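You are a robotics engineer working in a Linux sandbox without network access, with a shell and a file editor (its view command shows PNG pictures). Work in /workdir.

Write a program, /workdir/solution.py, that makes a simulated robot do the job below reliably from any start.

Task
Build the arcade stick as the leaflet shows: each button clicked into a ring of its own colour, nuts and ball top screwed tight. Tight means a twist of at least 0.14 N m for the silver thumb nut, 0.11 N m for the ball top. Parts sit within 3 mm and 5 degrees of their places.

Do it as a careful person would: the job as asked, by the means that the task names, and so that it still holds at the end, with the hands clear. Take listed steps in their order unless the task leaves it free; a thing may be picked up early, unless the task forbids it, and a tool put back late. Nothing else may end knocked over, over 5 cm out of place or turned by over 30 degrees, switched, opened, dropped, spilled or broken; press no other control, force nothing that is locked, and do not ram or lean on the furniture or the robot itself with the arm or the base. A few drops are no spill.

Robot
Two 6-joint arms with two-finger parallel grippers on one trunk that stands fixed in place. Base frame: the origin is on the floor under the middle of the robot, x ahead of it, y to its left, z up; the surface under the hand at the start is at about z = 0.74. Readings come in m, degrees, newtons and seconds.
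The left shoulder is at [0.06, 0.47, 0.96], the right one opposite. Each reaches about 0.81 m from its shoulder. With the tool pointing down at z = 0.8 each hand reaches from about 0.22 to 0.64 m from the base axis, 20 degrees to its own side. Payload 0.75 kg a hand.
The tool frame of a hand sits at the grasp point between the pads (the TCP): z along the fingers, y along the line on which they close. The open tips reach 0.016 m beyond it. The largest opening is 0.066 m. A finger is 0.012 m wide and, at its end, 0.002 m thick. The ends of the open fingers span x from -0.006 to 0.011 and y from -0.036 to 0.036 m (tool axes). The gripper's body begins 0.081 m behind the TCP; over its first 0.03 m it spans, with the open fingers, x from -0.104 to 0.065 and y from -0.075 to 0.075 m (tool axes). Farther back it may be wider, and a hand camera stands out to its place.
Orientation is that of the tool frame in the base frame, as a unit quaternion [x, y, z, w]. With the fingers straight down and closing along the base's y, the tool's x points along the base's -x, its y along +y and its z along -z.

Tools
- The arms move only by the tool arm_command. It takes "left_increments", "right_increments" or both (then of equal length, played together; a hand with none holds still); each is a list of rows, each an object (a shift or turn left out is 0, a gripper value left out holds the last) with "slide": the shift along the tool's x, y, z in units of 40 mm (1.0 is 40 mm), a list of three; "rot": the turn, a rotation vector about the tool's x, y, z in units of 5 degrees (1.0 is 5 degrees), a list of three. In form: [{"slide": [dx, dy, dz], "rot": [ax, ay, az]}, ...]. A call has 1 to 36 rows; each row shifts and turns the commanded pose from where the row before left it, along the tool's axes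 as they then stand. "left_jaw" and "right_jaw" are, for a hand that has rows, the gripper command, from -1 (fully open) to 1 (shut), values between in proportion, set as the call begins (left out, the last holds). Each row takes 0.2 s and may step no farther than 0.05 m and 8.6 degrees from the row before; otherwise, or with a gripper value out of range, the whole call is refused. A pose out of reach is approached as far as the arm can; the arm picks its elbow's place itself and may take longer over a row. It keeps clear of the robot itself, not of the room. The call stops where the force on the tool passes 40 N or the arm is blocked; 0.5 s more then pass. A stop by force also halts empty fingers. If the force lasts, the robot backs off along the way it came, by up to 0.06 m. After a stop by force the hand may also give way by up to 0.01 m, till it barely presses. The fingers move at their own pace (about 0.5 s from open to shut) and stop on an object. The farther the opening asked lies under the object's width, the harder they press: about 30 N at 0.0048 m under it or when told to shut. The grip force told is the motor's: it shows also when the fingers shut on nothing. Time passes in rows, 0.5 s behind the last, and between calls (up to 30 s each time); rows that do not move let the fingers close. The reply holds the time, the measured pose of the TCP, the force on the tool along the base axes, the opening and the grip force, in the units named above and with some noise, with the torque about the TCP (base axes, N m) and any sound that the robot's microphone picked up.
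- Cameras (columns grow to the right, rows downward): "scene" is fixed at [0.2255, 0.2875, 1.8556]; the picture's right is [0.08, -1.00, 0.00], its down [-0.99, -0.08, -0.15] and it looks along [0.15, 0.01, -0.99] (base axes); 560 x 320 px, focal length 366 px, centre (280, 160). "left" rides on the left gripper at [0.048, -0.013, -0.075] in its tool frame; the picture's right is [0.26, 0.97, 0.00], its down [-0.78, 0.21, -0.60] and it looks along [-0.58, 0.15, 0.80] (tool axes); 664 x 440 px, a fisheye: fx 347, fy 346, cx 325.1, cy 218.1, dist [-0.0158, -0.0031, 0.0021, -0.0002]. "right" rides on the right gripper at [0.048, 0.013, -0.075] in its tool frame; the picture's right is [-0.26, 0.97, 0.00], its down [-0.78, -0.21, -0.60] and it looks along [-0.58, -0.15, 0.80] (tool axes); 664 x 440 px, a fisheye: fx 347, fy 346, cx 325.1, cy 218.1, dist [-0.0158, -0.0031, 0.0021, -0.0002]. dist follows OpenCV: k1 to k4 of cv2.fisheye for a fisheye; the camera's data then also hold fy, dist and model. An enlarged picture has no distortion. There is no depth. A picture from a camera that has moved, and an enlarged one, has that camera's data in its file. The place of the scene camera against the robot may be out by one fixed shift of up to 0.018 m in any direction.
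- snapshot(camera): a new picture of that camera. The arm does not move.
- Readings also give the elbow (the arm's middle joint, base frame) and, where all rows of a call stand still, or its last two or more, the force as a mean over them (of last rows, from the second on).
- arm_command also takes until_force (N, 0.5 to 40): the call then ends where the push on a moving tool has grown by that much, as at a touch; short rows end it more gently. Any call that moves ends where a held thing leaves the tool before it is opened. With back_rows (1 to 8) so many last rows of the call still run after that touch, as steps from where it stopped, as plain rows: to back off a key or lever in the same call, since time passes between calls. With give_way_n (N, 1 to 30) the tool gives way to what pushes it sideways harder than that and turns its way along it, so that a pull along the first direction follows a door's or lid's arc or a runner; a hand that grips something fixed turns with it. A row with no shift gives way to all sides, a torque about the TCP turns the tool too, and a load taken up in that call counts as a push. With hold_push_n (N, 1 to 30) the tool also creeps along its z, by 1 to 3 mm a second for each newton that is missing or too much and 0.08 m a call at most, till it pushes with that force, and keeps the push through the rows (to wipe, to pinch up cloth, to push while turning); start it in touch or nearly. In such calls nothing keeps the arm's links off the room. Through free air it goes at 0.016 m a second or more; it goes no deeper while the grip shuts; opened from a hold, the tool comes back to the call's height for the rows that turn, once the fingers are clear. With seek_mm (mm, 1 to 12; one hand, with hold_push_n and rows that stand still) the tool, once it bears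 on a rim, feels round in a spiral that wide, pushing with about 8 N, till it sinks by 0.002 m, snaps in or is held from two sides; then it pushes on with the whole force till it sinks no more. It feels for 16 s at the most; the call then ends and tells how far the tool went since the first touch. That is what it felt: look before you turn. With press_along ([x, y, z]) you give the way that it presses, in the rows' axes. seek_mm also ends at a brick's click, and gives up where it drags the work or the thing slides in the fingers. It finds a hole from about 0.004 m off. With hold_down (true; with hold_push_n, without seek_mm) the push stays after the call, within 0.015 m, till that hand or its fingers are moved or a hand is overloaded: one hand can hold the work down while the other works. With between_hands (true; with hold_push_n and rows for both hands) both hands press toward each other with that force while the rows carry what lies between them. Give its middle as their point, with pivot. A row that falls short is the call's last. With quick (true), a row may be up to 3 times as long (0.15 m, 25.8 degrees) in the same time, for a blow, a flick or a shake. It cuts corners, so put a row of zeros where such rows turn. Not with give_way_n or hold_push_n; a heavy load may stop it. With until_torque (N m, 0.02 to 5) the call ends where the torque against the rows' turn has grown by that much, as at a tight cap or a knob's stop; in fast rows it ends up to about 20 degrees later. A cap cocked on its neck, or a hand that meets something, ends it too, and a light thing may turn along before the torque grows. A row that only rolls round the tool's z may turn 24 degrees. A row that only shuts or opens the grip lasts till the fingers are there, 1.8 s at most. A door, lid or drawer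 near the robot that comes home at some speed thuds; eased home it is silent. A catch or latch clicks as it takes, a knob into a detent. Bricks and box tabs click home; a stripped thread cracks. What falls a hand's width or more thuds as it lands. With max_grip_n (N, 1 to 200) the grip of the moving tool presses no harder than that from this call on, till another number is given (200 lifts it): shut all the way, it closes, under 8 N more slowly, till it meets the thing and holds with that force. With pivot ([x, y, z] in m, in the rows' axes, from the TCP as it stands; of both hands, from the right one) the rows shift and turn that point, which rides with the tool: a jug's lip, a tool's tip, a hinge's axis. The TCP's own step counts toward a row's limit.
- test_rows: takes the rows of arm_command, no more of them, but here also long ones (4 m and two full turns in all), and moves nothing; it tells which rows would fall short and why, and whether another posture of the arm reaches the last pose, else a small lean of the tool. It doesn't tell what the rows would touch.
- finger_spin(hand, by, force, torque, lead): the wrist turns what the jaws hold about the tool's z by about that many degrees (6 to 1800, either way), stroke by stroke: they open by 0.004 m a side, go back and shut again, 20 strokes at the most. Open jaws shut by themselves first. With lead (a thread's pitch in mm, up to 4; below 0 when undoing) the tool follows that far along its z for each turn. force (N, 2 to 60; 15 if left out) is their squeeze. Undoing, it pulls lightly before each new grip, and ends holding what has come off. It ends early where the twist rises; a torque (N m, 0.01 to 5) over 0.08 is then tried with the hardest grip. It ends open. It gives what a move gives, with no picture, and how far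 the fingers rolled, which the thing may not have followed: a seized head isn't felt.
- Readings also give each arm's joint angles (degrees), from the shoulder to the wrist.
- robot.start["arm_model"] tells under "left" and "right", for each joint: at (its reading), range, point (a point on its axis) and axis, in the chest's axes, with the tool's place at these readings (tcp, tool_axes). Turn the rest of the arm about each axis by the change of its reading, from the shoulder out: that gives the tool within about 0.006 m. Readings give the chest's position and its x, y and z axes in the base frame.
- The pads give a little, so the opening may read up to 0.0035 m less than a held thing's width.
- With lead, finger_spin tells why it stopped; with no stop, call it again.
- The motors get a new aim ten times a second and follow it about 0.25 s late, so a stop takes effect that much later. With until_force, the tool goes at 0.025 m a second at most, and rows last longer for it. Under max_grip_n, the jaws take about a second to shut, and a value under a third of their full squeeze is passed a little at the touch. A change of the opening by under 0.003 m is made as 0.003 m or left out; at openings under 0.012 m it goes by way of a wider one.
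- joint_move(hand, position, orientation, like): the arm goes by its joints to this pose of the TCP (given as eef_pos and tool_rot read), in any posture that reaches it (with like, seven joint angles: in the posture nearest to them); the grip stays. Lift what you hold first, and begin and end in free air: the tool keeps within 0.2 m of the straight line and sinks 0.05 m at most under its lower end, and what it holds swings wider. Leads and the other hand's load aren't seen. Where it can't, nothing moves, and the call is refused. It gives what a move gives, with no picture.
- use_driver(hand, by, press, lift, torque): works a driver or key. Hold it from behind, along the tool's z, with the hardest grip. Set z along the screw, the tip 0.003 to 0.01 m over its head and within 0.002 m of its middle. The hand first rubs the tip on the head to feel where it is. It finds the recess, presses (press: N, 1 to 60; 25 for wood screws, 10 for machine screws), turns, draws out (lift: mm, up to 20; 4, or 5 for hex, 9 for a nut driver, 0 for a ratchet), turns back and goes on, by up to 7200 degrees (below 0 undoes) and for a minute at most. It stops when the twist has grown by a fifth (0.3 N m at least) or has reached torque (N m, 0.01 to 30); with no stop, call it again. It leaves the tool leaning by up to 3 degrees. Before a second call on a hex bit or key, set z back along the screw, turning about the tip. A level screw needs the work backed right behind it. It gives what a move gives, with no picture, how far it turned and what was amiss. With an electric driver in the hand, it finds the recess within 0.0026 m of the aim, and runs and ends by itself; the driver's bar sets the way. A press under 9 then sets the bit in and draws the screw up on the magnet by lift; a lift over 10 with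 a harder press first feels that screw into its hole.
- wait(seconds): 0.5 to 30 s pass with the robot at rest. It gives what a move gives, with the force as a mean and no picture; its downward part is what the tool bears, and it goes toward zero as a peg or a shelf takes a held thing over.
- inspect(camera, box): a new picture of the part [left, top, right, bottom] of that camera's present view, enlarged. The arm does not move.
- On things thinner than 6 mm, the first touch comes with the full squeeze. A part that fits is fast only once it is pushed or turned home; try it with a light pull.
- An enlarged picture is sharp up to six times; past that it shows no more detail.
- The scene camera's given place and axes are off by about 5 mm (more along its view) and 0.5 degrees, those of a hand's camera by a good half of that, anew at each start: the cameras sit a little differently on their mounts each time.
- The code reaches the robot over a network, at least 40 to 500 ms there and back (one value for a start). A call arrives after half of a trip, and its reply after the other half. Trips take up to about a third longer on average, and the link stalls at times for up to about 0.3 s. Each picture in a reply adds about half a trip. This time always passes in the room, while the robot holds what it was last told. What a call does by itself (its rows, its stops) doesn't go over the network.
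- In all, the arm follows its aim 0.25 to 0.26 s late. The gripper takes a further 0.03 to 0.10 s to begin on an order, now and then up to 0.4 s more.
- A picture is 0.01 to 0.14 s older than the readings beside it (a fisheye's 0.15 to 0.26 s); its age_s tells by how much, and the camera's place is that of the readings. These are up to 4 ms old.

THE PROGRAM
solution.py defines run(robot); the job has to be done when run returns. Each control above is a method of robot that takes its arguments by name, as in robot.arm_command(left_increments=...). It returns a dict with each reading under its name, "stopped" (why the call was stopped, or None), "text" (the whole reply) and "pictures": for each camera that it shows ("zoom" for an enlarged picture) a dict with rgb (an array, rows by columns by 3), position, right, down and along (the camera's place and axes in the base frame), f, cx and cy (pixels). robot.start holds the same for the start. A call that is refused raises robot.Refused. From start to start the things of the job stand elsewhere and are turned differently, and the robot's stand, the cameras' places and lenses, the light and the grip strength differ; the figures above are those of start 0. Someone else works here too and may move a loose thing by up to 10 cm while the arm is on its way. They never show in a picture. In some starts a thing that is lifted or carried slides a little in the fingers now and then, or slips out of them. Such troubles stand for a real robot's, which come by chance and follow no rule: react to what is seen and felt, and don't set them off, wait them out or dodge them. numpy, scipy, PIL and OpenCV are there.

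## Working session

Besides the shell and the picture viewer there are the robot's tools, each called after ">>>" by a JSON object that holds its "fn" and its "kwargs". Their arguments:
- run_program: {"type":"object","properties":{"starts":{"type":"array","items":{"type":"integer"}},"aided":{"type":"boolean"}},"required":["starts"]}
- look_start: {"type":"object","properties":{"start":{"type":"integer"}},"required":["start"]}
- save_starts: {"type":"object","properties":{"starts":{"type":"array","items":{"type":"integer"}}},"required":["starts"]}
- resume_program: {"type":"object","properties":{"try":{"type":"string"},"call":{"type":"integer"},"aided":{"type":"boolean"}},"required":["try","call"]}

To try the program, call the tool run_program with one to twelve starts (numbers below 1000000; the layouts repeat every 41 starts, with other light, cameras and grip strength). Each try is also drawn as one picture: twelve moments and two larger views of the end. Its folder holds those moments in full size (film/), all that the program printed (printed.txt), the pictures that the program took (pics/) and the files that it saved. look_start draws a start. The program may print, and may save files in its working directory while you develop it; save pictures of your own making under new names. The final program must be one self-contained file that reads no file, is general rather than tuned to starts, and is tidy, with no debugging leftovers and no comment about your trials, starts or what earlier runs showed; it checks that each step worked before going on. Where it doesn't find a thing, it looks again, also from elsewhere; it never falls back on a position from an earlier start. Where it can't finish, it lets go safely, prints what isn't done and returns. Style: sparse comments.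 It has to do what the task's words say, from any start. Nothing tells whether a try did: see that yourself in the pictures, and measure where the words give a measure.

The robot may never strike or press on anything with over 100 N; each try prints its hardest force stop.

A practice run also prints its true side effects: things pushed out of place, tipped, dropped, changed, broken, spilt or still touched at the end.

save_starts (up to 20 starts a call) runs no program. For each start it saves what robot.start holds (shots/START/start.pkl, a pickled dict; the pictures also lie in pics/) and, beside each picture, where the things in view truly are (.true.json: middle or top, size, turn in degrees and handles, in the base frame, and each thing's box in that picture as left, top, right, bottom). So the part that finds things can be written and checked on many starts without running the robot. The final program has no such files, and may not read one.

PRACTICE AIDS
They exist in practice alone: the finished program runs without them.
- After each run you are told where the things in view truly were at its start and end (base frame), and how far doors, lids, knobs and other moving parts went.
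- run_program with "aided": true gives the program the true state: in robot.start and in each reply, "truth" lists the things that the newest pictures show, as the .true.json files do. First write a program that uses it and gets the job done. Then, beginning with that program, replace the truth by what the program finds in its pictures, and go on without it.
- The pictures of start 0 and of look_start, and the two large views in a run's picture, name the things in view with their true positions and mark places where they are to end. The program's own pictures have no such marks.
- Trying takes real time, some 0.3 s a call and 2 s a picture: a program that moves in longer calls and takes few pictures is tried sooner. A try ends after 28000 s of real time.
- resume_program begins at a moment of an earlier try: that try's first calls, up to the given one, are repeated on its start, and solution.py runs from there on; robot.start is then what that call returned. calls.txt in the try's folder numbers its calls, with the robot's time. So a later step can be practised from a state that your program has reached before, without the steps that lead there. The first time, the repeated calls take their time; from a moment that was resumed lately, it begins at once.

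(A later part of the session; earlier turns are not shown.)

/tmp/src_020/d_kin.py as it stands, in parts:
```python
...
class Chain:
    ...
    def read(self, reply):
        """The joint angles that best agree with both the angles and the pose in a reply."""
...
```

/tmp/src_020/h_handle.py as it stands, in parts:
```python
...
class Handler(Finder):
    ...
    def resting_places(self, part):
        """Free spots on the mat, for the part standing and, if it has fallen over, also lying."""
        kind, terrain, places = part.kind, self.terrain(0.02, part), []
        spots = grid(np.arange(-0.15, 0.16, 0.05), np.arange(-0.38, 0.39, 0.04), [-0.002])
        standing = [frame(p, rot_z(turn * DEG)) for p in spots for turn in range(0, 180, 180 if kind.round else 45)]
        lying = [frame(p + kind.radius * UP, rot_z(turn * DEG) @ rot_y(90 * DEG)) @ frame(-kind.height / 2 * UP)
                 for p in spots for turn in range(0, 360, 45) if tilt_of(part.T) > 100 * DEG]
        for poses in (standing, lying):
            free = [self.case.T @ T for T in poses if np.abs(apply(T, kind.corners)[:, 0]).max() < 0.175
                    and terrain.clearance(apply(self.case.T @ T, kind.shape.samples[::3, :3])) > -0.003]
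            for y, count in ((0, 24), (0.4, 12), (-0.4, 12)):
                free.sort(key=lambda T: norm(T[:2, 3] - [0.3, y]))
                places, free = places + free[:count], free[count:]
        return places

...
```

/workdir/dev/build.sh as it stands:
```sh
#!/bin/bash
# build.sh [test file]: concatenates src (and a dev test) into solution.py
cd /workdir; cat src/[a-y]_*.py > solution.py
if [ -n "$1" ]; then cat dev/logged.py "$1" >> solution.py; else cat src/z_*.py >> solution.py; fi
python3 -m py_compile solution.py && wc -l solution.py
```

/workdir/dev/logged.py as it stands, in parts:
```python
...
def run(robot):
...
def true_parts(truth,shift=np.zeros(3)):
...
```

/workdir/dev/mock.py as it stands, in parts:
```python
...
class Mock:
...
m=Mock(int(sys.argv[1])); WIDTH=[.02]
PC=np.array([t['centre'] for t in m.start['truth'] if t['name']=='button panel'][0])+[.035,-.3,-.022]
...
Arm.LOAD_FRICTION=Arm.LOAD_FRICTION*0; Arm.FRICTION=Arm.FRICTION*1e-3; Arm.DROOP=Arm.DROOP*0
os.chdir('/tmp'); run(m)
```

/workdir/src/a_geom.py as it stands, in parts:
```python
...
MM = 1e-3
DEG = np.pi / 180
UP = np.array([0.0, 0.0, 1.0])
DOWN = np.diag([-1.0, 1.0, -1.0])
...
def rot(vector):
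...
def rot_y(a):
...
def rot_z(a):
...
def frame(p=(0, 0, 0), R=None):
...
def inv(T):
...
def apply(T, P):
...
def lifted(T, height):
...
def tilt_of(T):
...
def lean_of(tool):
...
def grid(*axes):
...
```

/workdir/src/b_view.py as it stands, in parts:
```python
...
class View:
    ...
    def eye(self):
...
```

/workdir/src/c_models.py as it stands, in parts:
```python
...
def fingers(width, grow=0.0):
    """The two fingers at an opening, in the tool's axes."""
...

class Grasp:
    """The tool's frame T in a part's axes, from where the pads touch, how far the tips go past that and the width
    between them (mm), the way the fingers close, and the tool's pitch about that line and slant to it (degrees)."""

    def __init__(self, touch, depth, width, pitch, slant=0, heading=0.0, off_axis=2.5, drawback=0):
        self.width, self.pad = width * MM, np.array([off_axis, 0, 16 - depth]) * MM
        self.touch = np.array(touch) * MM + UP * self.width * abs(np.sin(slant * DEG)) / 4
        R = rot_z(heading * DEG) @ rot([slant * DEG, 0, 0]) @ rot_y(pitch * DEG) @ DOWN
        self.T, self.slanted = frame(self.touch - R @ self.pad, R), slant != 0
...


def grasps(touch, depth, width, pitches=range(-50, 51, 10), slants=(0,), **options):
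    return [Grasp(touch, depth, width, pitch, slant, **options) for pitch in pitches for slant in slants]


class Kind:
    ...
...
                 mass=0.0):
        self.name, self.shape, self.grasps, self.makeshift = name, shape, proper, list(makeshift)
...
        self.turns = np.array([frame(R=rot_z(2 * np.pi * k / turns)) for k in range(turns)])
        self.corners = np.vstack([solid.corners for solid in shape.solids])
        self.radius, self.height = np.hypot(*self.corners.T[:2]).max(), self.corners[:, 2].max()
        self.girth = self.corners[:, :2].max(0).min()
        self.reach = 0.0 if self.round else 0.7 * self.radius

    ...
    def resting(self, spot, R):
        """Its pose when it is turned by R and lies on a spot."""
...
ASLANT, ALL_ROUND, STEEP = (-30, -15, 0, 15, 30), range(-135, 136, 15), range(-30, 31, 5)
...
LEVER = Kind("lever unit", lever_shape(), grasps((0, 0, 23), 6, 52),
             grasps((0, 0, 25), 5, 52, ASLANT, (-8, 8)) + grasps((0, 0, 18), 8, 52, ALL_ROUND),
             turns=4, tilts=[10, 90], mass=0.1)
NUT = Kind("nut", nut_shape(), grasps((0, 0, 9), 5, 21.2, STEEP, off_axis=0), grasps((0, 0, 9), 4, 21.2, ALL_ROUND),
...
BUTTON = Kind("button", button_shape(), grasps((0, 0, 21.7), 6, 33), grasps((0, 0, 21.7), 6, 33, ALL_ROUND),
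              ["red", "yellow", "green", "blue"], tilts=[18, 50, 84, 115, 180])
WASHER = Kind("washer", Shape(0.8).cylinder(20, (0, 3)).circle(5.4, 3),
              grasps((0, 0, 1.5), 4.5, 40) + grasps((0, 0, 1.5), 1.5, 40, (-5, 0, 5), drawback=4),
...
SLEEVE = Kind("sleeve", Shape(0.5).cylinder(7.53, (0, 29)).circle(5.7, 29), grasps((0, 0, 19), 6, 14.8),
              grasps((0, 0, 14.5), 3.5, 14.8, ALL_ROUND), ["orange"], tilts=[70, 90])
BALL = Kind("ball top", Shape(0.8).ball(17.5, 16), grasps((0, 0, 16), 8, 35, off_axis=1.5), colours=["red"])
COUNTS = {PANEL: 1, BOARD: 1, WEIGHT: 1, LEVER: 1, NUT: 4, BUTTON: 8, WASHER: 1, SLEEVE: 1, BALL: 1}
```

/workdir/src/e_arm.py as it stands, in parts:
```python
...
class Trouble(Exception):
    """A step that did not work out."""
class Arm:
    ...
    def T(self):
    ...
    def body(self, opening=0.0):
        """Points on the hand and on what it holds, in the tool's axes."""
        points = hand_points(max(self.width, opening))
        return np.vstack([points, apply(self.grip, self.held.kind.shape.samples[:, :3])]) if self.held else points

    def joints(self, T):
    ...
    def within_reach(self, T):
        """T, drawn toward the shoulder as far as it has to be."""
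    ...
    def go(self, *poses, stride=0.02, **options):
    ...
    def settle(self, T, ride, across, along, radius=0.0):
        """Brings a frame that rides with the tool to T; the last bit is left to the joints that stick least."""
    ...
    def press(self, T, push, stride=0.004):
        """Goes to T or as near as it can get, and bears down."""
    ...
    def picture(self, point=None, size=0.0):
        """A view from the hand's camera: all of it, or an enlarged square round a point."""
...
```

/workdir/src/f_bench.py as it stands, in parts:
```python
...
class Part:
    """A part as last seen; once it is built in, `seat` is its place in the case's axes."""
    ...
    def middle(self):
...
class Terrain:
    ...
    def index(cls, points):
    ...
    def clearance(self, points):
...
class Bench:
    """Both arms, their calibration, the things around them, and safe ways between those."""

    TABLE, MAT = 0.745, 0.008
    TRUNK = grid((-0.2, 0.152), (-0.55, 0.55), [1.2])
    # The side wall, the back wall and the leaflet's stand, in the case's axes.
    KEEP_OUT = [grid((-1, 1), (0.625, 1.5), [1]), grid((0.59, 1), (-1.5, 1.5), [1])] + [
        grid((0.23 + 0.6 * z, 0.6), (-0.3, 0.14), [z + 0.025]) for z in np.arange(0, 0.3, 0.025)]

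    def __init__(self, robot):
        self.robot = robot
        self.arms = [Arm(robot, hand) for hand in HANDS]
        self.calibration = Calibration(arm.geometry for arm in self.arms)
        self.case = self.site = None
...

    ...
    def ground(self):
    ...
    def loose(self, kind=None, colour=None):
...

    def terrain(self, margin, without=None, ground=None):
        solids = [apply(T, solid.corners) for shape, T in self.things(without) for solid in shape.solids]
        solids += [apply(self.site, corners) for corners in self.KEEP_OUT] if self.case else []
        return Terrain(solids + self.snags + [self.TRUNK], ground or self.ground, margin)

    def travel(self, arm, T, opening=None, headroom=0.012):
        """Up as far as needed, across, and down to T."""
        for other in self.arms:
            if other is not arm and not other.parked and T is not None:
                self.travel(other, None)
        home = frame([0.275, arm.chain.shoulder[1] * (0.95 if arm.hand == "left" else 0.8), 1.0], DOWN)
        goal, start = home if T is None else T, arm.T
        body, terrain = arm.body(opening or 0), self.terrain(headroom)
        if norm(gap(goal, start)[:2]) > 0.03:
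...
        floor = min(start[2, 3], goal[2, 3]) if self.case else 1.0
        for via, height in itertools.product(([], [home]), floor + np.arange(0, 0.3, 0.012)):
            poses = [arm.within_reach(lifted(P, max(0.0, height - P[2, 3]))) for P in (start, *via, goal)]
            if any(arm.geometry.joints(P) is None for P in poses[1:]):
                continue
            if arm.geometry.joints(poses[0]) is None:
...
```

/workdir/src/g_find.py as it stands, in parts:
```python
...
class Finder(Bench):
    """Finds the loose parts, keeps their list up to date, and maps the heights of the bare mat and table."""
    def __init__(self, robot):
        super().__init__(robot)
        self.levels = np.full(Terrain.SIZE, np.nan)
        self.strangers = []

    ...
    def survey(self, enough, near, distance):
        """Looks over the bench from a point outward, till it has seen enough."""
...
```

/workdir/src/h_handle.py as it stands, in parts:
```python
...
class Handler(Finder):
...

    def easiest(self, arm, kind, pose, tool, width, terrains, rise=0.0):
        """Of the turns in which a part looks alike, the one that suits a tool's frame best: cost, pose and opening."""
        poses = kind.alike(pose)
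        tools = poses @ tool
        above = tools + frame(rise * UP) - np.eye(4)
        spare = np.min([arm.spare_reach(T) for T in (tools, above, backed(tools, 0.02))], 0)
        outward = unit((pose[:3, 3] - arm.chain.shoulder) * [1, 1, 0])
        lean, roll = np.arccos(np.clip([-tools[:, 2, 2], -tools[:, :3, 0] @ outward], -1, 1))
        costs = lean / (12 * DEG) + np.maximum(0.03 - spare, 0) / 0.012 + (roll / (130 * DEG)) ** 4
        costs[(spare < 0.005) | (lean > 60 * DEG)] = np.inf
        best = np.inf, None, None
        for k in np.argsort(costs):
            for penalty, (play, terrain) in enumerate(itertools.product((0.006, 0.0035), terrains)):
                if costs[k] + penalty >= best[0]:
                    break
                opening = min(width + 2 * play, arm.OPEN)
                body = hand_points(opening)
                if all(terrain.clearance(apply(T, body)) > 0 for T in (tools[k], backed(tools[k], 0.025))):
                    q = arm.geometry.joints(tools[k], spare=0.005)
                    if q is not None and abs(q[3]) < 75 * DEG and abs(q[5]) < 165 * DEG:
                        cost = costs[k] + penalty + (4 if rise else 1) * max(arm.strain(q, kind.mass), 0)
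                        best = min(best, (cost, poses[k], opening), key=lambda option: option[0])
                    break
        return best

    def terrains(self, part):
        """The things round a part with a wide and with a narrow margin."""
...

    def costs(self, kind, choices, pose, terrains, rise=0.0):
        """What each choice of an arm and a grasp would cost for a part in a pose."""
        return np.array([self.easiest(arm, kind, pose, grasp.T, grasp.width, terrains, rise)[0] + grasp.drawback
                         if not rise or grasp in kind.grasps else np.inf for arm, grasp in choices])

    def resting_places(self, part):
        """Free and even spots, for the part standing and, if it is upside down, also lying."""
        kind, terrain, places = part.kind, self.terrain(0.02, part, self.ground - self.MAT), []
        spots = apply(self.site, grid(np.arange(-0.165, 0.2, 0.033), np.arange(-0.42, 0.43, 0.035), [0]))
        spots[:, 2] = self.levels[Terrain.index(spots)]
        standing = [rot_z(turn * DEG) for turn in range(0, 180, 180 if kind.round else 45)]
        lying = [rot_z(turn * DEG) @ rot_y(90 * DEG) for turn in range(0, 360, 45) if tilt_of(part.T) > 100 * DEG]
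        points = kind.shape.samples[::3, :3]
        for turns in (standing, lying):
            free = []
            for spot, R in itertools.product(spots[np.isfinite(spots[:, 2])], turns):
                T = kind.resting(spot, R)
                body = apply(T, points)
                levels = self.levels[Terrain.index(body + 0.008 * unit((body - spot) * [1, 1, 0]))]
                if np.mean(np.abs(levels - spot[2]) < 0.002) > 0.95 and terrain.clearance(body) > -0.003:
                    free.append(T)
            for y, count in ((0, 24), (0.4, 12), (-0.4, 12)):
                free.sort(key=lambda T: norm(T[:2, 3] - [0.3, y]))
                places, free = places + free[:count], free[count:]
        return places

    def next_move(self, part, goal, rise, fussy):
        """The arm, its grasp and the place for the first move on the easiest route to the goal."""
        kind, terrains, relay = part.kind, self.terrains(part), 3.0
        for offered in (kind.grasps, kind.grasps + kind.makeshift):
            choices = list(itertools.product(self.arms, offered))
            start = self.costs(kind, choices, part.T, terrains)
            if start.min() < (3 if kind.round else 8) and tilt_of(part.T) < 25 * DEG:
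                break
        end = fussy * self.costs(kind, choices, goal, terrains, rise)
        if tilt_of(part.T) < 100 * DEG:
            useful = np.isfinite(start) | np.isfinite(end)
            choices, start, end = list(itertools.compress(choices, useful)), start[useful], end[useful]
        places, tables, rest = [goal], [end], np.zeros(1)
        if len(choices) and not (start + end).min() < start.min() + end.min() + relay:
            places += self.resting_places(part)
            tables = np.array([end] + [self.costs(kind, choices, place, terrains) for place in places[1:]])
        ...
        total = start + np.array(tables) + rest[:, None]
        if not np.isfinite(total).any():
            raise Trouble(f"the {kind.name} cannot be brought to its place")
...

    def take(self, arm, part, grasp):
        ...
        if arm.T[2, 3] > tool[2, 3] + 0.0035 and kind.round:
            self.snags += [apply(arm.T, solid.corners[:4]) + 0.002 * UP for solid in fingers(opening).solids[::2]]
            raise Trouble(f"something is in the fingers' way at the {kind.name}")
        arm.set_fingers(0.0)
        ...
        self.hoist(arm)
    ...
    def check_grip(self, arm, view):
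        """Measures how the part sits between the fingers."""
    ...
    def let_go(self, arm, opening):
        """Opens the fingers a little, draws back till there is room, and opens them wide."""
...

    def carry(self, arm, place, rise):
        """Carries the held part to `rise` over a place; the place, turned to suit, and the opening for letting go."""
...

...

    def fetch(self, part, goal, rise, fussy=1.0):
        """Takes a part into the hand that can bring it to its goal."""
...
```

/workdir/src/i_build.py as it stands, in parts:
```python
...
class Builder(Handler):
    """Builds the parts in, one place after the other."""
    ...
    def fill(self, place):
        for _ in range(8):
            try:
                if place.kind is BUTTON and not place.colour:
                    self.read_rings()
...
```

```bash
        top = apply(place.part.T, BUTTON.height * UP)
        arm = self.arm_for(top)
        R = arm.stance(top)
        goal = frame(top, R if arm.parked else swing(arm.T[:3, 2], R[:, 2]) @ arm.T[:3, :3])
        self.travel(arm, lifted(goal, 0.016) @ inv(self.TIPS), 0.012)
        arm.settle(lifted(goal, 0.005), self.TIPS, 0.0012, 0.003)
        arm.heard, free = "", arm.lift
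        for push in range(16, 71, 5):
            arm.press(goal @ inv(self.TIPS), push)
            trace('  press', push, arm.lift, gap(arm.T @ self.TIPS, goal))
            if "snap" in arm.heard or arm.stopped or arm.lift - free > 33:
                break
        seated = abs((arm.T @ self.TIPS)[2, 3] - top[2]) < 0.006
        place.presses += seated and (arm.stopped or arm.lift - free > 33) is not False
        arm.relax()
        arm.go(arm.within_reach(lifted(arm.T, 0.025)), stride=0.012)
        if "snap" not in arm.heard and place.presses < 3:
            raise Trouble("a button did not click in")

    @staticmethod
    def sweep(tool):
        """How far the hand may roll either way on a screw: less so when it leans."""
        return (160 if lean_of(tool) < 9.5 * DEG else 45) * DEG

    def screw(self, place):
        """Turns a part down its thread, stroke by stroke, till it is tight."""
        grasp = place.kind.grasps[0]
        arm = self.arm_for(apply(self.case.T @ place.stop, grasp.touch))
        pads, opening = frame(grasp.pad[2] * UP), grasp.width + 0.012
        for stroke in range(70):
            R = arm.stance(apply(self.case.T @ place.stop, grasp.touch))
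            sweep = self.sweep(R)
            proud = place.short * np.clip(1 - place.turned / (2100 * DEG), 0, 1)
            height = grasp.touch[2] + proud + (0.0015 + 0.006 * np.sin(lean_of(R))) * (place.kind is NUT)
            if stroke:
                arm.relax()
                arm.set_fingers(opening)
                arm.turn(-sweep - arm.roll)
            else:
                above = frame(apply(self.case.T @ place.seat, (height + 0.03) * UP), R @ rot_z(-sweep))
                self.travel(arm, above @ inv(pads), opening)
            case, _ = self.track_case(arm, arm.picture())
            arm.settle(frame(apply(case @ place.seat, height * UP), R @ rot_z(-sweep)), pads, 0.001, 0.0018)
            arm.set_fingers(0.0)
            if abs(arm.width - grasp.width + 0.001) > 0.004:
                raise Trouble(f"the fingers missed the {place.kind.name}")
            if self.stroke(arm, place, sweep):
                break
        else:
            raise Trouble(f"the {place.kind.name} does not get tight")
        self.let_go(arm, opening)
        self.examine(arm, place.part, place.part.seat, 0.0)

    def stroke(self, arm, place, end):
        """Rolls the hand on to `end`, in small steps where the part may get tight; True once it is."""
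        pads, felt = frame(place.kind.grasps[0].pad[2] * UP), [0.0]
        start, width = (arm.T @ pads)[:2, 3], arm.width
        while arm.roll < end - 2 * DEG:
            step = 4 * DEG if felt[-1] > 0.07 else max(place.free - place.turned, 16 * DEG)
            step, roll = min(step, end - arm.roll), arm.roll
            arm.turn(step, push=2, **({"until_torque": 0.15} if step > 20 * DEG else {}))
            place.turned += arm.roll - roll
            place.twists.append(arm.twist)
            felt.append(arm.twist - np.clip(np.median(place.twists), 0.02, 0.1))
            drift = norm((arm.T @ pads)[:2, 3] - start)
            trace('  turn %.0f twist %.3f lag %.2f drift %.1f z %.1f width %.1f lift %.1f' % (place.turned / DEG, arm.twist, arm.chain.side * (arm.aim[5] - arm.q[5]) / DEG, drift * 1e3, ((arm.T @ pads)[2, 3] - (self.case.T @ place.seat)[2, 3]) * 1e3, arm.width * 1e3, arm.lift))
            if np.mean(felt[-2:]) > place.torque + 0.04 or len(felt) > 5 and np.mean(felt[-5:]) > place.torque + 0.015:
                return True
            if arm.stopped:
                place.free = min(place.free, place.turned + 300 * DEG) * (felt[-1] < 0.07)
            if arm.stopped or arm.width < width - 0.0025 or drift > 0.004:
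                break
        return False

    def withdraw(self):
        """Leaves the hands empty and away from the work."""
        for arm in self.arms if self.case else ():
            with contextlib.suppress(Trouble, self.robot.Refused):
                if arm.held:
                    self.free_hand(arm)
            with contextlib.suppress(Trouble, self.robot.Refused):
                if not arm.parked:
                    self.travel(arm, None, None if arm.held else arm.OPEN)
E
cat > src/z_main.py <<'E'


def run(robot):
    builder = Builder(robot)
    try:
        builder.build()
    except (Trouble, robot.Refused) as trouble:
        print(f"Giving up: {trouble}.")
    finally:
        builder.withdraw()
    undone = [str(place) for place in builder.places if not place.done]
    print("Not done: " + "; ".join(undone) + "." if undone else "The arcade stick is built.")
E
python3 - <<'E'
s=open('src/a_geom.py').read()
s=s.replace('import functools\n','import contextlib\nimport functools\n')
open('src/a_geom.py','w').write(s)

s=open('src/c_models.py').read()
s=s.replace('''heading=0.0, off_axis=2.5):''','''heading=0.0, off_axis=2.5, drawback=0):''')
s=s.replace('''        self.T, self.slanted = frame(self.touch - R @ self.pad, R), slant != 0
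''','''        self.T, self.slanted = frame(self.touch - R @ self.pad, R), slant != 0
        self.drawback = drawback + self.slanted
''')
old=s[s.index('class Kind'):s.index('        self.turns = np.array')]
s=s.replace(old,'''class Kind:
    """A sort of part: its grasps, makeshift ones that only serve to move it, its colours (None for grey), in how many
    turns it looks alike, the tilts in degrees at which it may have come to rest, the heights of stands that it may lie
    on, and the share of its edges that a fit has to find."""

    def __init__(self, name, shape, proper, makeshift=(), colours=(None,), turns=24, tilts=(), stands=(), passing=0.36,
                 mass=0.0):
        self.name, self.shape, self.grasps, self.makeshift = name, shape, proper, list(makeshift)
        self.colours, self.tilts, self.stands, self.passing = colours, tilts, stands, passing
        self.mass, self.round = mass, turns > 4
''')
s=s.replace('''    def resting(self, spot, R):''','''    def alike(self, T):
        """The poses in which it looks as in T; a round part has a level y axis in the first."""
        if self.round and tilt_of(T) > 3 * DEG:
            T = frame(T[:3, 3], rot_z(np.arctan2(T[1, 2], T[0, 2])) @ rot_y(tilt_of(T)))
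        return T @ self.turns

    def resting(self, spot, R):''')
s=s.replace('["green", None], 2, [13])','["green"], 2, [13])')
s=s.replace('tilts=[20, 50, 70, 90, 130, 180])','tilts=[20, 50, 70, 90, 130, 180], passing=0.26)')
s=s.replace('''grasps((0, 0, 1.5), 1, 40, (-5, 0, 5)), tilts=[15])''','''grasps((0, 0, 1.5), 1.5, 40, (-5, 0, 5), drawback=4),
              tilts=[15], stands=[0.012])''')
s=s.replace('''CASE_BLOCK = Shape().block((-82, 82), (-132, 132), (0, PANEL_TOP))
''','''CASE_BLOCK = Shape().block((-82, 82), (-132, 132), (0, PANEL_TOP))
EASEL = Shape()
EASEL.solids.append(Hull([(x, y, z) for x, z in ((232, 0), (410, 300), (600, 300), (600, 0)) for y in (-310, 150)]))
''')
open('src/c_models.py','w').write(s)

s=open('src/e_arm.py').read()
s=s.replace('''    @property
    def aim(self):''','''    @property
    def empty(self):
        """Whether the fingers have closed on what they should be holding."""
        return self.width < self.grasp.width - 0.006

    @property
    def aim(self):''')
s=s.replace('def stance(self, point, spare):','def stance(self, point, spare=0.006):')
open('src/e_arm.py','w').write(s)

s=open('src/f_bench.py').read()
s=s.replace('''        self.parts = []

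''','''        self.parts, self.snags = [], []

''')
s=s.replace('''    def things(self, without=None):''','''    @property
    def lid(self):
        """The panel, once it lies on the case."""
        return next((part for part in self.parts if part.kind is PANEL and part.seat is not None), None)

    def loose(self, kind=None, colour=None):
        held = [arm.held for arm in self.arms]
        return [part for part in self.parts if part.seat is None and part not in held
                and kind in (None, part.kind) and colour in (None, part.colour)]

    def things(self, without=None):''')
s=s.replace('Terrain(solids + [self.TRUNK], ground','Terrain(solids + self.snags + [self.TRUNK], ground')
s=s.replace('''            terrain.heights = np.maximum(terrain.heights, self.ground + 0.033)
''','''            tallest = LEVER.height if self.loose(LEVER) and not arm.held else BALL.height
            terrain.heights = np.maximum(terrain.heights, self.ground + tallest)
''')
s=s.replace('''        panel = next((part for part in self.parts if part.kind is PANEL and part.seat is not None), None)
        shape = LID if panel else CASE
        fit = best_fit(self.cover(arm, view, panel or self.case)''','''        shape = LID if self.lid else CASE
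        fit = best_fit(self.cover(arm, view, self.lid or self.case)''')
s=s.replace('''            T, _, q = max(options, key=worth)
''','''            if not options:
                break
            T, _, q = max(options, key=worth)
''')
s=s.replace('''            if sighted == 7:
                return
        raise Trouble(f"the {arm.hand} arm could not be calibrated")''','''            if sighted == 7:
                break
        if sighted < 4:
            raise Trouble(f"the {arm.hand} arm could not be calibrated")''')
s=s.replace('for distance in (0.26, 0.36) for o in self.viewpoints','for distance in (0.26, 0.31, 0.36) for o in self.viewpoints')
open('src/f_bench.py','w').write(s)
E
cat > dev/t_full.py <<'E'
_fill=Builder.fill
def fill(s,place):
    checkpoint(s); trace('=====',place); _fill(s,place)
Builder.fill=fill
_recover=Builder.recover
def recover(s):
    trace('TROUBLE',traceback.format_exc().strip().split('\n')[-1]); LOG.troubles.append(traceback.format_exc().strip().split(': ')[-1]); _recover(s)
Builder.recover=recover
def finish(b,go):
    LOG.troubles=[]
    try: go()
    except Trouble as e: trace('GIVE UP',e)
    finally:
        checkpoint(b); b.withdraw(); LOG.snapshot(camera='scene'); LOG.say('done %d/19'%sum(p.done for p in b.places),LOG.troubles[:6])
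def test(robot):
    b=Builder(robot); finish(b,b.build)
E
sed -i 's/if isinstance(o,(type,Kind,Shape)):/if isinstance(o,(type,Kind,Shape)) :/' dev/logged.py; dev/build.sh dev/t_full.py; python3 -m pyflakes solution.py 2>&1 | head
```

```text
2119 solution.py
python3.13: No module named pyflakes
```

```bash
cd /workdir && df -h /workdir | tail -1 && sed -i 's/np.full(Terrain.SIZE, np.nan)/np.full(Terrain.SIZE, np.nan, np.float32)/' src/g_find.py && python3 - <<'E'
s=open('dev/mock.py').read()
s=s.replace("os.chdir('/tmp'); run(m)",'''def survey(s,enough,near,distance):
    if not s.parts:
        s.parts=true_parts(m.start['truth'],s.site[:3,3]-PC); s.levels[:]=s.ground
        for p in s.parts:
            if p.tilt>10: p.T=p.kind.resting(np.r_[p.middle[:2],s.ground-.008],rot_z(1.)@rot_y(p.tilt*DEG))
        for k,c in ((BUTTON,'blue'),(BUTTON,'blue'),(BUTTON,'green'),(BUTTON,'green'),(BUTTON,'red'),(BUTTON,'red'),(BUTTON,'yellow'),(BALL,'red'),(SLEEVE,None),(NUT,None),(WASHER,None)):
            if len(s.loose(k,c))<min(COUNTS[k],2) or k is NUT and len(s.loose(k))<4: s.parts.append(Part(k,frame(apply(s.site,[-.13+.05*(len(s.parts)%5),-.47,-.002])),c))
Finder.survey=survey; Finder.notice=lambda s,arm,sure=None:None
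def rings(s):
    for p,c in zip(s.places[8:16],'red red yellow yellow green green blue blue'.split()): p.colour=c
Builder.read_rings=rings
_st=Builder.stroke
def stroke(s,arm,place,end): return _st(s,arm,place,end) or place.turned>1800*DEG
Builder.stroke=stroke
_sc=Builder.screw
def screw(s,place): WIDTH[0]=place.kind.grasps[0].width-.001; _sc(s,place)
Builder.screw=screw
_r=Mock.reply
Mock.reply=lambda s:dict(_r(s),heard='snap' if s.w['left']<.0125 or s.w['right']<.0125 else '')
checkpoint=lambda *a:None
os.chdir('/tmp'); run(m)''')
open('dev/mock.py','w').write(s)
E
dev/build.sh dev/t_full.py; (time python3 dev/mock.py 2) 2>&1 | tail -12 | cut -c1-300; grep -E "route|TROUBLE|GIVE" /tmp/log.txt | cut -c1-150
```

```text
/dev/vda        252G  3.1G   79G   4% /
2119 solution.py
done 13/19 ['the button cannot be brought to its place', 'the button cannot be brought to its place', 'the button cannot be brought to its place', 'the button cannot be brought to its place', 'the button cannot be brought to its place', 'the button cannot be brought to its place']
real 29 s, sim 926 s

real	0m29.641s
user	0m31.429s
sys	0m0.460s
  37   39s route board left [  0. -10.   0.] [0.628 0.479 0.748] [0.474 0.238 0.757] 1.085
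  60   66s route weight left [0. 0. 0.] [0.61  0.309 0.747] [0.407 0.238 0.753] 3.764
  89   98s route lever unit left [0. 0. 0.] [0.569 0.606 0.747] [0.44  0.356 0.753] 0.1023
 113  124s route panel left [  0.   0. -40.] [0.405 0.578 0.769] [0.44  0.278 0.799] 0.03833
 135  149s route nut left [ 0. -5.  0.] [0.514 0.075 0.747] [0.374 0.394 0.809] 2.356
 241  270s route nut right [  0. -10.   0.] [ 0.557 -0.126  0.747] [0.341 0.033 0.747] relay 49 4.667
 258  294s route nut left [0. 0. 0.] [0.341 0.033 0.747] [0.506 0.394 0.809] 8.267e-06
 365  419s route nut left [ 0. 15.  0.] [ 0.285 -0.025  0.745] [0.374 0.162 0.809] 6.894
 468  536s route nut right [0. 0. 0.] [ 0.337 -0.151  0.747] [ 0.308 -0.002  0.747] relay 49 3.01
 485  559s route nut left [0. 0. 0.] [ 0.308 -0.002  0.747] [0.506 0.162 0.809] 5.203e-06
 592  682s route button left [0. 0. 0.] [0.415 0.023 0.747] [0.455 0.294 0.791] 1.082e-05
 618  710s route button left [0. 0. 0.] [ 0.345 -0.042  0.747] [0.413 0.294 0.791] 1.183
 644  739s route button left [0. 0. 0.] [0.298 0.155 0.747] [0.465 0.256 0.791] 0.0003059
 670  766s route button right [0. 0. 0.] [ 0.501 -0.094  0.747] [ 0.341 -0.002  0.747] relay 49 3.601
 687  789s route button left [0. 0. 0.] [ 0.341 -0.002  0.747] [0.423 0.256 0.791] 0.0001503
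 714  820s route button right [0. 0. 0.] [ 0.345 -0.107  0.747] [ 0.341 -0.002  0.747] relay 49 3.002
 731  842s route button left [0. 0. 0.] [ 0.341 -0.002  0.747] [0.465 0.218 0.791] 0.002163
 758  873s TROUBLE Trouble: the button cannot be brought to its place
 764  880s TROUBLE Trouble: the button cannot be brought to its place
 770  886s TROUBLE Trouble: the button cannot be brought to its place
 776  892s TROUBLE Trouble: the button cannot be brought to its place
 782  898s TROUBLE Trouble: the button cannot be brought to its place
 788  905s TROUBLE Trouble: the button cannot be brought to its place
 794  911s TROUBLE Trouble: the button cannot be brought to its place
 800  917s TROUBLE Trouble: the button cannot be brought to its place
 806  923s GIVE UP too many tries for the button at (-17, -60) mm in the case
```

```bash
cd /workdir && cat > /tmp/dbg.py <<'E'
src=open('/workdir/dev/mock.py').read().replace("os.chdir('/tmp'); run(m)",'''
_nm=Builder.next_move
def nm(s,part,goal,rise,fussy):
    try: return _nm(s,part,goal,rise,fussy)
    except Trouble:
        k=part.kind; t=s.terrains(part); ch=list(itertools.product(s.arms,k.grasps+k.makeshift))
        print(tilt_of(part.T)/DEG,part.T[:3,3],s.costs(k,ch,part.T,t).round(1),s.costs(k,ch,goal,t,rise).round(1),len(s.resting_places(part)),file=sys.stderr); os._exit(0)
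Builder.next_move=nm
os.chdir('/tmp'); run(m)''')
exec(src)
E
python3 /tmp/dbg.py 2 2>&1 | tail
```

```text
84.0 [ 0.4517 -0.2025  0.7535] [inf inf inf inf inf inf inf inf inf inf inf inf inf inf inf inf inf inf inf inf inf inf inf inf inf inf inf inf inf inf inf inf inf inf inf inf inf inf inf inf inf inf
 inf inf 1.5 1.8 3.8 inf inf inf inf inf inf inf 5.  3.8 3.6 inf inf inf] [7.6 4.5 3.5 2.7 1.8 0.1 1.  2.7 3.5 4.5 5.4 inf inf inf inf inf inf inf inf inf inf inf inf inf inf inf inf inf inf inf inf inf inf inf inf inf inf inf inf inf inf inf
 inf inf inf inf inf inf inf inf inf inf inf inf inf inf inf inf inf inf] 48
```

```bash
cd /workdir && python3 - <<'E'
s=open('src/c_models.py').read()
old=s[s.index('class Grasp'):s.index('def grasps(')]
s=s.replace(old,'''class Grasp:
    """The tool's frame T in a part's axes, from where the pads touch, how far the tips go past that and the width
    between them (mm), the way the fingers close, and the tool's pitch about that line and slant to it (degrees).
    A part that rights itself when let go may be set down askew by `tip`, which keeps the hand off the ground."""

    def __init__(self, touch, depth, width, pitch, slant=0, heading=0.0, off_axis=2.5, drawback=0, askew=0):
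        self.width, self.pad = width * MM, np.array([off_axis, 0, 16 - depth]) * MM
        self.touch = np.array(touch) * MM + UP * self.width * abs(np.sin(slant * DEG)) / 4
        R = rot_z(heading * DEG) @ rot([slant * DEG, 0, 0]) @ rot_y(pitch * DEG) @ DOWN
        self.T, self.slanted = frame(self.touch - R @ self.pad, R), slant != 0
        askew = np.clip(abs(pitch) - 25, 0, askew)
        self.tip = frame(self.touch, rot_y(-np.sign(pitch) * askew * DEG)) @ frame(-self.touch)
        self.drawback = drawback + self.slanted + askew / 30


''')
s=s.replace('52, ALL_ROUND)','52, ALL_ROUND, askew=22)').replace('21.2, ALL_ROUND)','21.2, ALL_ROUND, askew=22)').replace('33, ALL_ROUND)','33, ALL_ROUND, askew=22)').replace('14.8, ALL_ROUND)','14.8, ALL_ROUND, askew=12)')
open('src/c_models.py','w').write(s)
s=open('src/h_handle.py').read()
old=s[s.index('    def costs('):s.index('    def resting_places')]
s=s.replace(old,'''    def costs(self, kind, choices, pose, terrains, rise=0.0, landing=False):
        """What each choice of an arm and a grasp would cost for a part in a pose."""
        costs = np.full(len(choices), np.inf)
        for k, (arm, grasp) in enumerate(choices):
            if not rise or grasp in kind.grasps:
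                tool = grasp.tip @ grasp.T if landing and tilt_of(pose) < 45 * DEG else grasp.T
                costs[k] = self.easiest(arm, kind, pose, tool, grasp.width, terrains, rise)[0] + grasp.drawback
        return costs

''')
s=s.replace('if it is upside down, also lying','if it has fallen over, also lying').replace('for turn in range(0, 360, 45) if tilt_of(part.T) > 100 * DEG]','for turn in range(0, 360, 45) if tilt_of(part.T) > 45 * DEG]')
old=s[s.index('        if tilt_of(part.T) < 100 * DEG:'):s.index('        if not np.isfinite(total).any()')]
s=s.replace(old,'''        fallen = tilt_of(part.T) > 45 * DEG
        useful = np.isfinite(start) | np.isfinite(end) | fallen
        choices, start, end = list(itertools.compress(choices, useful)), start[useful], end[useful]
        places, arrive, rest = [goal], [end], np.zeros(1)
        if len(choices) and not (start + end).min() < start.min() + end.min() + relay:
            places += self.resting_places(part)
            arrive += [self.costs(kind, choices, place, terrains, landing=True) for place in places[1:]]
            leave = [end] + [self.costs(kind, choices, place, terrains) for place in places[1:]] if fallen else arrive
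            moves = (np.array(leave)[:, None] + arrive).min(-1) + relay
            rest = np.r_[0, np.full(len(places) - 1, np.inf)]
            for _ in range(3):
                rest = np.minimum(rest, (moves + rest).min(1))
        total = start + np.array(arrive) + rest[:, None]
''')
old=s[s.index('    def carry('):s.index('    def fetch(')]
s=s.replace(old,'''    def carry(self, arm, place, rise, tip=np.eye(4)):
        """Carries the held part to `rise` over a place; the place, turned to suit, and the opening for letting go."""
        part, terrains = arm.held, self.terrains(arm.held)
        for tool, allowance in itertools.product((inv(arm.grip), arm.grasp.T), (0, 0.002, 0.008)):
            raised = lifted(place, allowance)
            _, pose, opening = self.easiest(arm, part.kind, raised, tip @ tool, arm.grasp.width, terrains, rise)
            if pose is not None:
                self.travel(arm, arm.within_reach(lifted(pose @ tip, rise) @ inv(arm.grip)))
                return lifted(pose, -allowance), opening
        raise Trouble(f"the {part.kind.name} sits badly in the hand")

    def set_down(self, arm, place):
        part, tip = arm.held, arm.grasp.tip if tilt_of(place) < 45 * DEG else np.eye(4)
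        pose, opening = self.carry(arm, place, 0.018, tip)
        self.check_grip(arm, arm.picture())
        touching = lifted(pose @ tip, np.ptp([apply(T, part.kind.corners)[:, 2].min() for T in (pose, pose @ tip)]))
        arm.settle(lifted(touching, 0.004 + 0.008 * arm.grasp.slanted), arm.grip, 0.003, 0.003)
        arm.press(touching @ inv(arm.grip), 2)
        self.let_go(arm, opening)
        part.T = frame([*part.T[:2, 3], pose[2, 3]], pose[:3, :3])

    def put_away(self, arm):
        """Sets the held part down on a free spot, or else where it came from."""
        part, terrains = arm.held, self.terrains(arm.held)
        options = [(self.costs(part.kind, [(arm, arm.grasp)], place, terrains, landing=True)[0], place)
                   for place in self.resting_places(part)]
        self.set_down(arm, min(options + [(20, part.T)], key=lambda option: option[0])[1])

''')
open('src/h_handle.py','w').write(s)
E
dev/build.sh dev/t_full.py; for n in 2 13; do (time python3 dev/mock.py $n) 2>&1 | grep -E "done|real" | cut -c1-300; grep -E "route|TROUBLE|GIVE" /tmp/log.txt | cut -c1-150 | tail -n +5| grep -v -E "\[0. 0. 0.\]"; done
```

```text
2128 solution.py
done 18/19 ['the ball top cannot be brought to its place', 'the ball top cannot be brought to its place', 'the ball top cannot be brought to its place', 'the ball top cannot be brought to its place', 'the ball top cannot be brought to its place', 'the ball top cannot be brought to its place']
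real 39 s, sim 1163 s
real	0m39.615s
 135  149s route nut left [ 0. -5.  0.] [0.514 0.075 0.747] [0.374 0.394 0.809] 2.356
 241  270s route nut right [  0. -10.   0.] [ 0.557 -0.126  0.747] [0.341 0.033 0.747] relay 49 4.667
 365  420s route nut left [ 0. 15.  0.] [ 0.285 -0.025  0.745] [0.374 0.162 0.809] 6.894
 758  876s route button right [  0. -75.   0.] [ 0.452 -0.202  0.754] [0.374 0.068 0.747] relay 97 10.84
 890 1040s route washer left [  0. -20.   0.] [0.57  0.078 0.759] [0.44  0.356 0.809] 3.677
 950 1111s TROUBLE Trouble: the ball top cannot be brought to its place
 956 1117s TROUBLE Trouble: the ball top cannot be brought to its place
 962 1124s TROUBLE Trouble: the ball top cannot be brought to its place
 968 1130s TROUBLE Trouble: the ball top cannot be brought to its place
 974 1136s TROUBLE Trouble: the ball top cannot be brought to its place
 980 1142s TROUBLE Trouble: the ball top cannot be brought to its place
 986 1148s TROUBLE Trouble: the ball top cannot be brought to its place
 992 1155s TROUBLE Trouble: the ball top cannot be brought to its place
 998 1161s GIVE UP too many tries for the ball top at (0, 78) mm in the case
done 7/19 ['no free way', 'no free way', 'no free way', 'no free way', 'no free way', 'no free way']
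real 37 s, sim 734 s
real	0m37.498s
  82  107s route weight left [ 0. 20.  0.] [0.578 0.13  0.746] [0.277 0.217 0.746] relay 49 16.34
 152  190s route panel left [  0.   0. -40.] [0.407 0.377 0.768] [0.442 0.077 0.798] 0.001399
 174  215s route nut right [ 0. -5.  0.] [ 0.577 -0.168  0.746] [ 0.31  -0.028  0.746] relay 49 4.349
 529  635s route nut right [ -0. -90.  -0.] [ 0.279 -0.104  0.749] [ 0.272 -0.278  0.757] relay 97 19.61
 545  657s route nut right [  0. -60.   0.] [ 0.272 -0.278  0.757] [0.277 0.042 0.746] relay 97 15.14
 561  678s route nut right [  0. -15.   0.] [0.276 0.039 0.746] [ 0.508 -0.039  0.808] 5.001
 561  678s TROUBLE Trouble: no free way
 568  689s route nut right [  0. -15.   0.] [0.276 0.039 0.746] [ 0.508 -0.039  0.808] 5.001
 569  692s TROUBLE Trouble: no free way
 571  695s route nut right [  0. -15.   0.] [0.276 0.039 0.746] [ 0.508 -0.039  0.808] 5.001
 572  698s TROUBLE Trouble: no free way
 574  701s route nut right [  0. -15.   0.] [0.276 0.039 0.746] [ 0.508 -0.039  0.808] 5.001
 575  704s TROUBLE Trouble: no free way
 577  707s route nut right [  0. -15.   0.] [0.276 0.039 0.746] [ 0.508 -0.039  0.808] 5.001
 578  710s TROUBLE Trouble: no free way
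 580  713s route nut right [  0. -15.   0.] [0.276 0.039 0.746] [ 0.508 -0.039  0.808] 5.001
 581  716s TROUBLE Trouble: no free way
 583  719s route nut right [  0. -15.   0.] [0.276 0.039 0.746] [ 0.508 -0.039  0.808] 5.001
 584  722s TROUBLE Trouble: no free way
 586  725s route nut right [  0. -15.   0.] [0.276 0.039 0.746] [ 0.508 -0.039  0.808] 5.001
 587  728s TROUBLE Trouble: no free way
 589  731s GIVE UP too many tries for the nut at (66, -116) mm in the case
```

```bash
cd /workdir
python3 /tmp/dbg.py 2 2>&1 | tail -5; cat > /tmp/dbg2.py <<'E'
src=open('/workdir/dev/mock.py').read().replace("os.chdir('/tmp'); run(m)",'''
_tr=Builder.travel
def tr(s,arm,T,opening=None,headroom=.012):
    try: return _tr(s,arm,T,opening,headroom)
    except Trouble:
        t=s.terrain(headroom); print(arm.hand,arm.T.round(3),T.round(3),lean_of(arm.T)/DEG,lean_of(T)/DEG,[t.clearance(apply(lifted(P,.1),arm.body(.066))) for P in (arm.T,T)],[[arm.geometry.joints(arm.within_reach(lifted(P,h))) is None for h in (0,.05,.1)] for P in (arm.T,T)],file=sys.stderr); os._exit(0)
Builder.travel=tr
os.chdir('/tmp'); run(m)''')
exec(src)
E
python3 /tmp/dbg2.py 13 2>&1 | tail
```

```text
numpy/_core/fromnumeric.py:3860: RuntimeWarning: Mean of empty slice.
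  return _methods._mean(a, axis=axis, dtype=dtype,
numpy/_core/_methods.py:144: RuntimeWarning: invalid value encountered in scalar divide
  ret = ret.dtype.type(ret / rcount)
0.0 [ 0.46   -0.1921  0.7472] [inf inf inf inf inf inf inf inf inf inf inf inf 3.4 2.5 1.7 0.8 0.  0.8 1.7 2.5 3.4 inf] [4.3 3.4 2.5 1.7 0.8 0.  0.8 1.7 2.5 3.3 4.2 inf inf inf inf inf inf inf inf inf inf inf] 0
left [[-0.708  0.701  0.085  0.276]
 [ 0.657  0.699 -0.282  0.226]
 [-0.257 -0.144 -0.956  0.792]
 [ 0.     0.     0.     1.   ]] [[-0.696  0.707  0.123  0.274]
 [ 0.696  0.707 -0.123  0.22 ]
 [-0.174  0.    -0.985  0.794]
 [ 0.     0.     0.     1.   ]] 17.15084723646141 10.000000000000014 [0.12343550967020489, -0.1735886819607695] [[False, False, False], [False, False, False]]
```

```bash
cd /workdir && python3 - <<'E'
def sub(f,*pairs):
    s=open(f).read()
    for a,b in pairs:
        assert a in s,(f,a)
        s=s.replace(a,b)
    open(f,'w').write(s)
sub('src/c_models.py',('''        self.radius, self.height = np.hypot''','''        self.points = np.vstack([self.corners, shape.samples[::2, :3]])
        self.radius, self.height = np.hypot'''))
sub('src/e_arm.py',('self.held.kind.shape.samples[:, :3]','self.held.kind.points'))
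sub('src/f_bench.py',('self.parts, self.snags = [], []','self.parts = []'),
('''    TRUNK = grid((-0.2, 0.152), (-0.55, 0.55), [1.2])
''',''),
('def terrain(self, margin, without=None, ground=None):','def terrain(self, margin, without=None, ground=None, trunk=0.152):'),
('solids + self.snags + [self.TRUNK]','solids + [grid((-0.2, trunk), (-0.55, 0.55), [1.2])]'),
('self.terrain(headroom)\n','self.terrain(headroom, trunk=0.115)\n'))
sub('src/h_handle.py',('''        points = kind.shape.samples[::3, :3]
''',''),('body = apply(T, points)\n                levels','body = apply(T, kind.points)\n                levels'),
('''            self.snags += [apply(arm.T, solid.corners[:4]) + 0.002 * UP for solid in fingers(opening).solids[::2]]
''',''),
('''    def easiest(self''','''    def __init__(self, robot):
        super().__init__(robot)
        self.shunned = np.zeros(3)

    def easiest(self'''),
('''        costs[(spare < 0.005)''','''        costs += (tools[:, :3, 1] @ self.shunned) ** 2 * (not rise)
        costs[(spare < 0.005)'''))
sub('src/i_build.py',('''        for _ in range(8):
            try:
''','''        for attempt in range(8):
            self.shunned = 1.5 * (attempt > 0) * rot_z(1.2 * attempt)[0]
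            try:
'''))
E
cat > dev/sub.py <<'E'
def sub(f,*pairs):
    f='/workdir/src/'+[x for x in __import__('os').listdir('/workdir/src') if x.startswith(f)][0]; s=open(f).read()
    for a,b in pairs:
        assert a in s,(f,a)
        s=s.replace(a,b)
    open(f,'w').write(s)
def cut(f,a,b):
    s=open('/workdir/src/'+[x for x in __import__('os').listdir('/workdir/src') if x.startswith(f)][0]).read(); i=s.index(a); return s[i:s.index(b,i)]
E
dev/build.sh dev/t_full.py; sed -i "s#os.chdir('/tmp'); run(m)#os.makedirs('/tmp/m'+sys.argv[1],exist_ok=True); os.chdir('/tmp/m'+sys.argv[1]); run(m)#" dev/mock.py; for n in 1 2 5 6 8 12 13 14 18 19; do echo $n; done | xargs -P2 -I{} sh -c 'python3 dev/mock.py {} 2>&1 | tr "\n" " " | cut -c1-260 | sed "s/^/{}: /"; echo'
```

```text
2132 solution.py
2: done 19/19 [] real 47 s, sim 1315 s 

1: done 11/19 ['the button cannot be brought to its place', 'the button cannot be brought to its place', 'the button cannot be brought to its place', 'the button cannot be brought to its place', 'the button cannot be brought to its place', 'the button cannot be b

5: done 19/19 [] real 38 s, sim 1279 s 

6: done 16/19 ['the washer cannot be brought to its place', 'the washer cannot be brought to its place', 'the washer cannot be brought to its place', 'the washer cannot be brought to its place', 'the washer cannot be brought to its place', 'the washer cannot be b

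8: done 19/19 [] real 53 s, sim 1403 s 

12: done 14/19 ['a pose is out of reach', 'a pose is out of reach', 'a pose is out of reach', 'a pose is out of reach', 'a pose is out of reach', 'a pose is out of reach'] real 28 s, sim 1057 s 

14: done 14/19 ['a pose is out of reach', 'a pose is out of reach', 'a pose is out of reach', 'a pose is out of reach', 'a pose is out of reach', 'a pose is out of reach'] real 38 s, sim 1097 s 

13: done 16/19 ['the washer cannot be brought to its place', 'the washer cannot be brought to its place', 'the washer cannot be brought to its place', 'the washer cannot be brought to its place', 'the washer cannot be brought to its place', 'the washer cannot be b

18: done 1/19 ['the weight cannot be brought to its place', 'the weight cannot be brought to its place', 'the weight cannot be brought to its place', 'the weight cannot be brought to its place', 'the weight cannot be brought to its place', 'the weight cannot be br

19: done 16/19 ['the washer cannot be brought to its place', 'the washer cannot be brought to its place', 'the washer cannot be brought to its place', 'the washer cannot be brought to its place', 'the washer cannot be brought to its place', 'the washer cannot be b
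```

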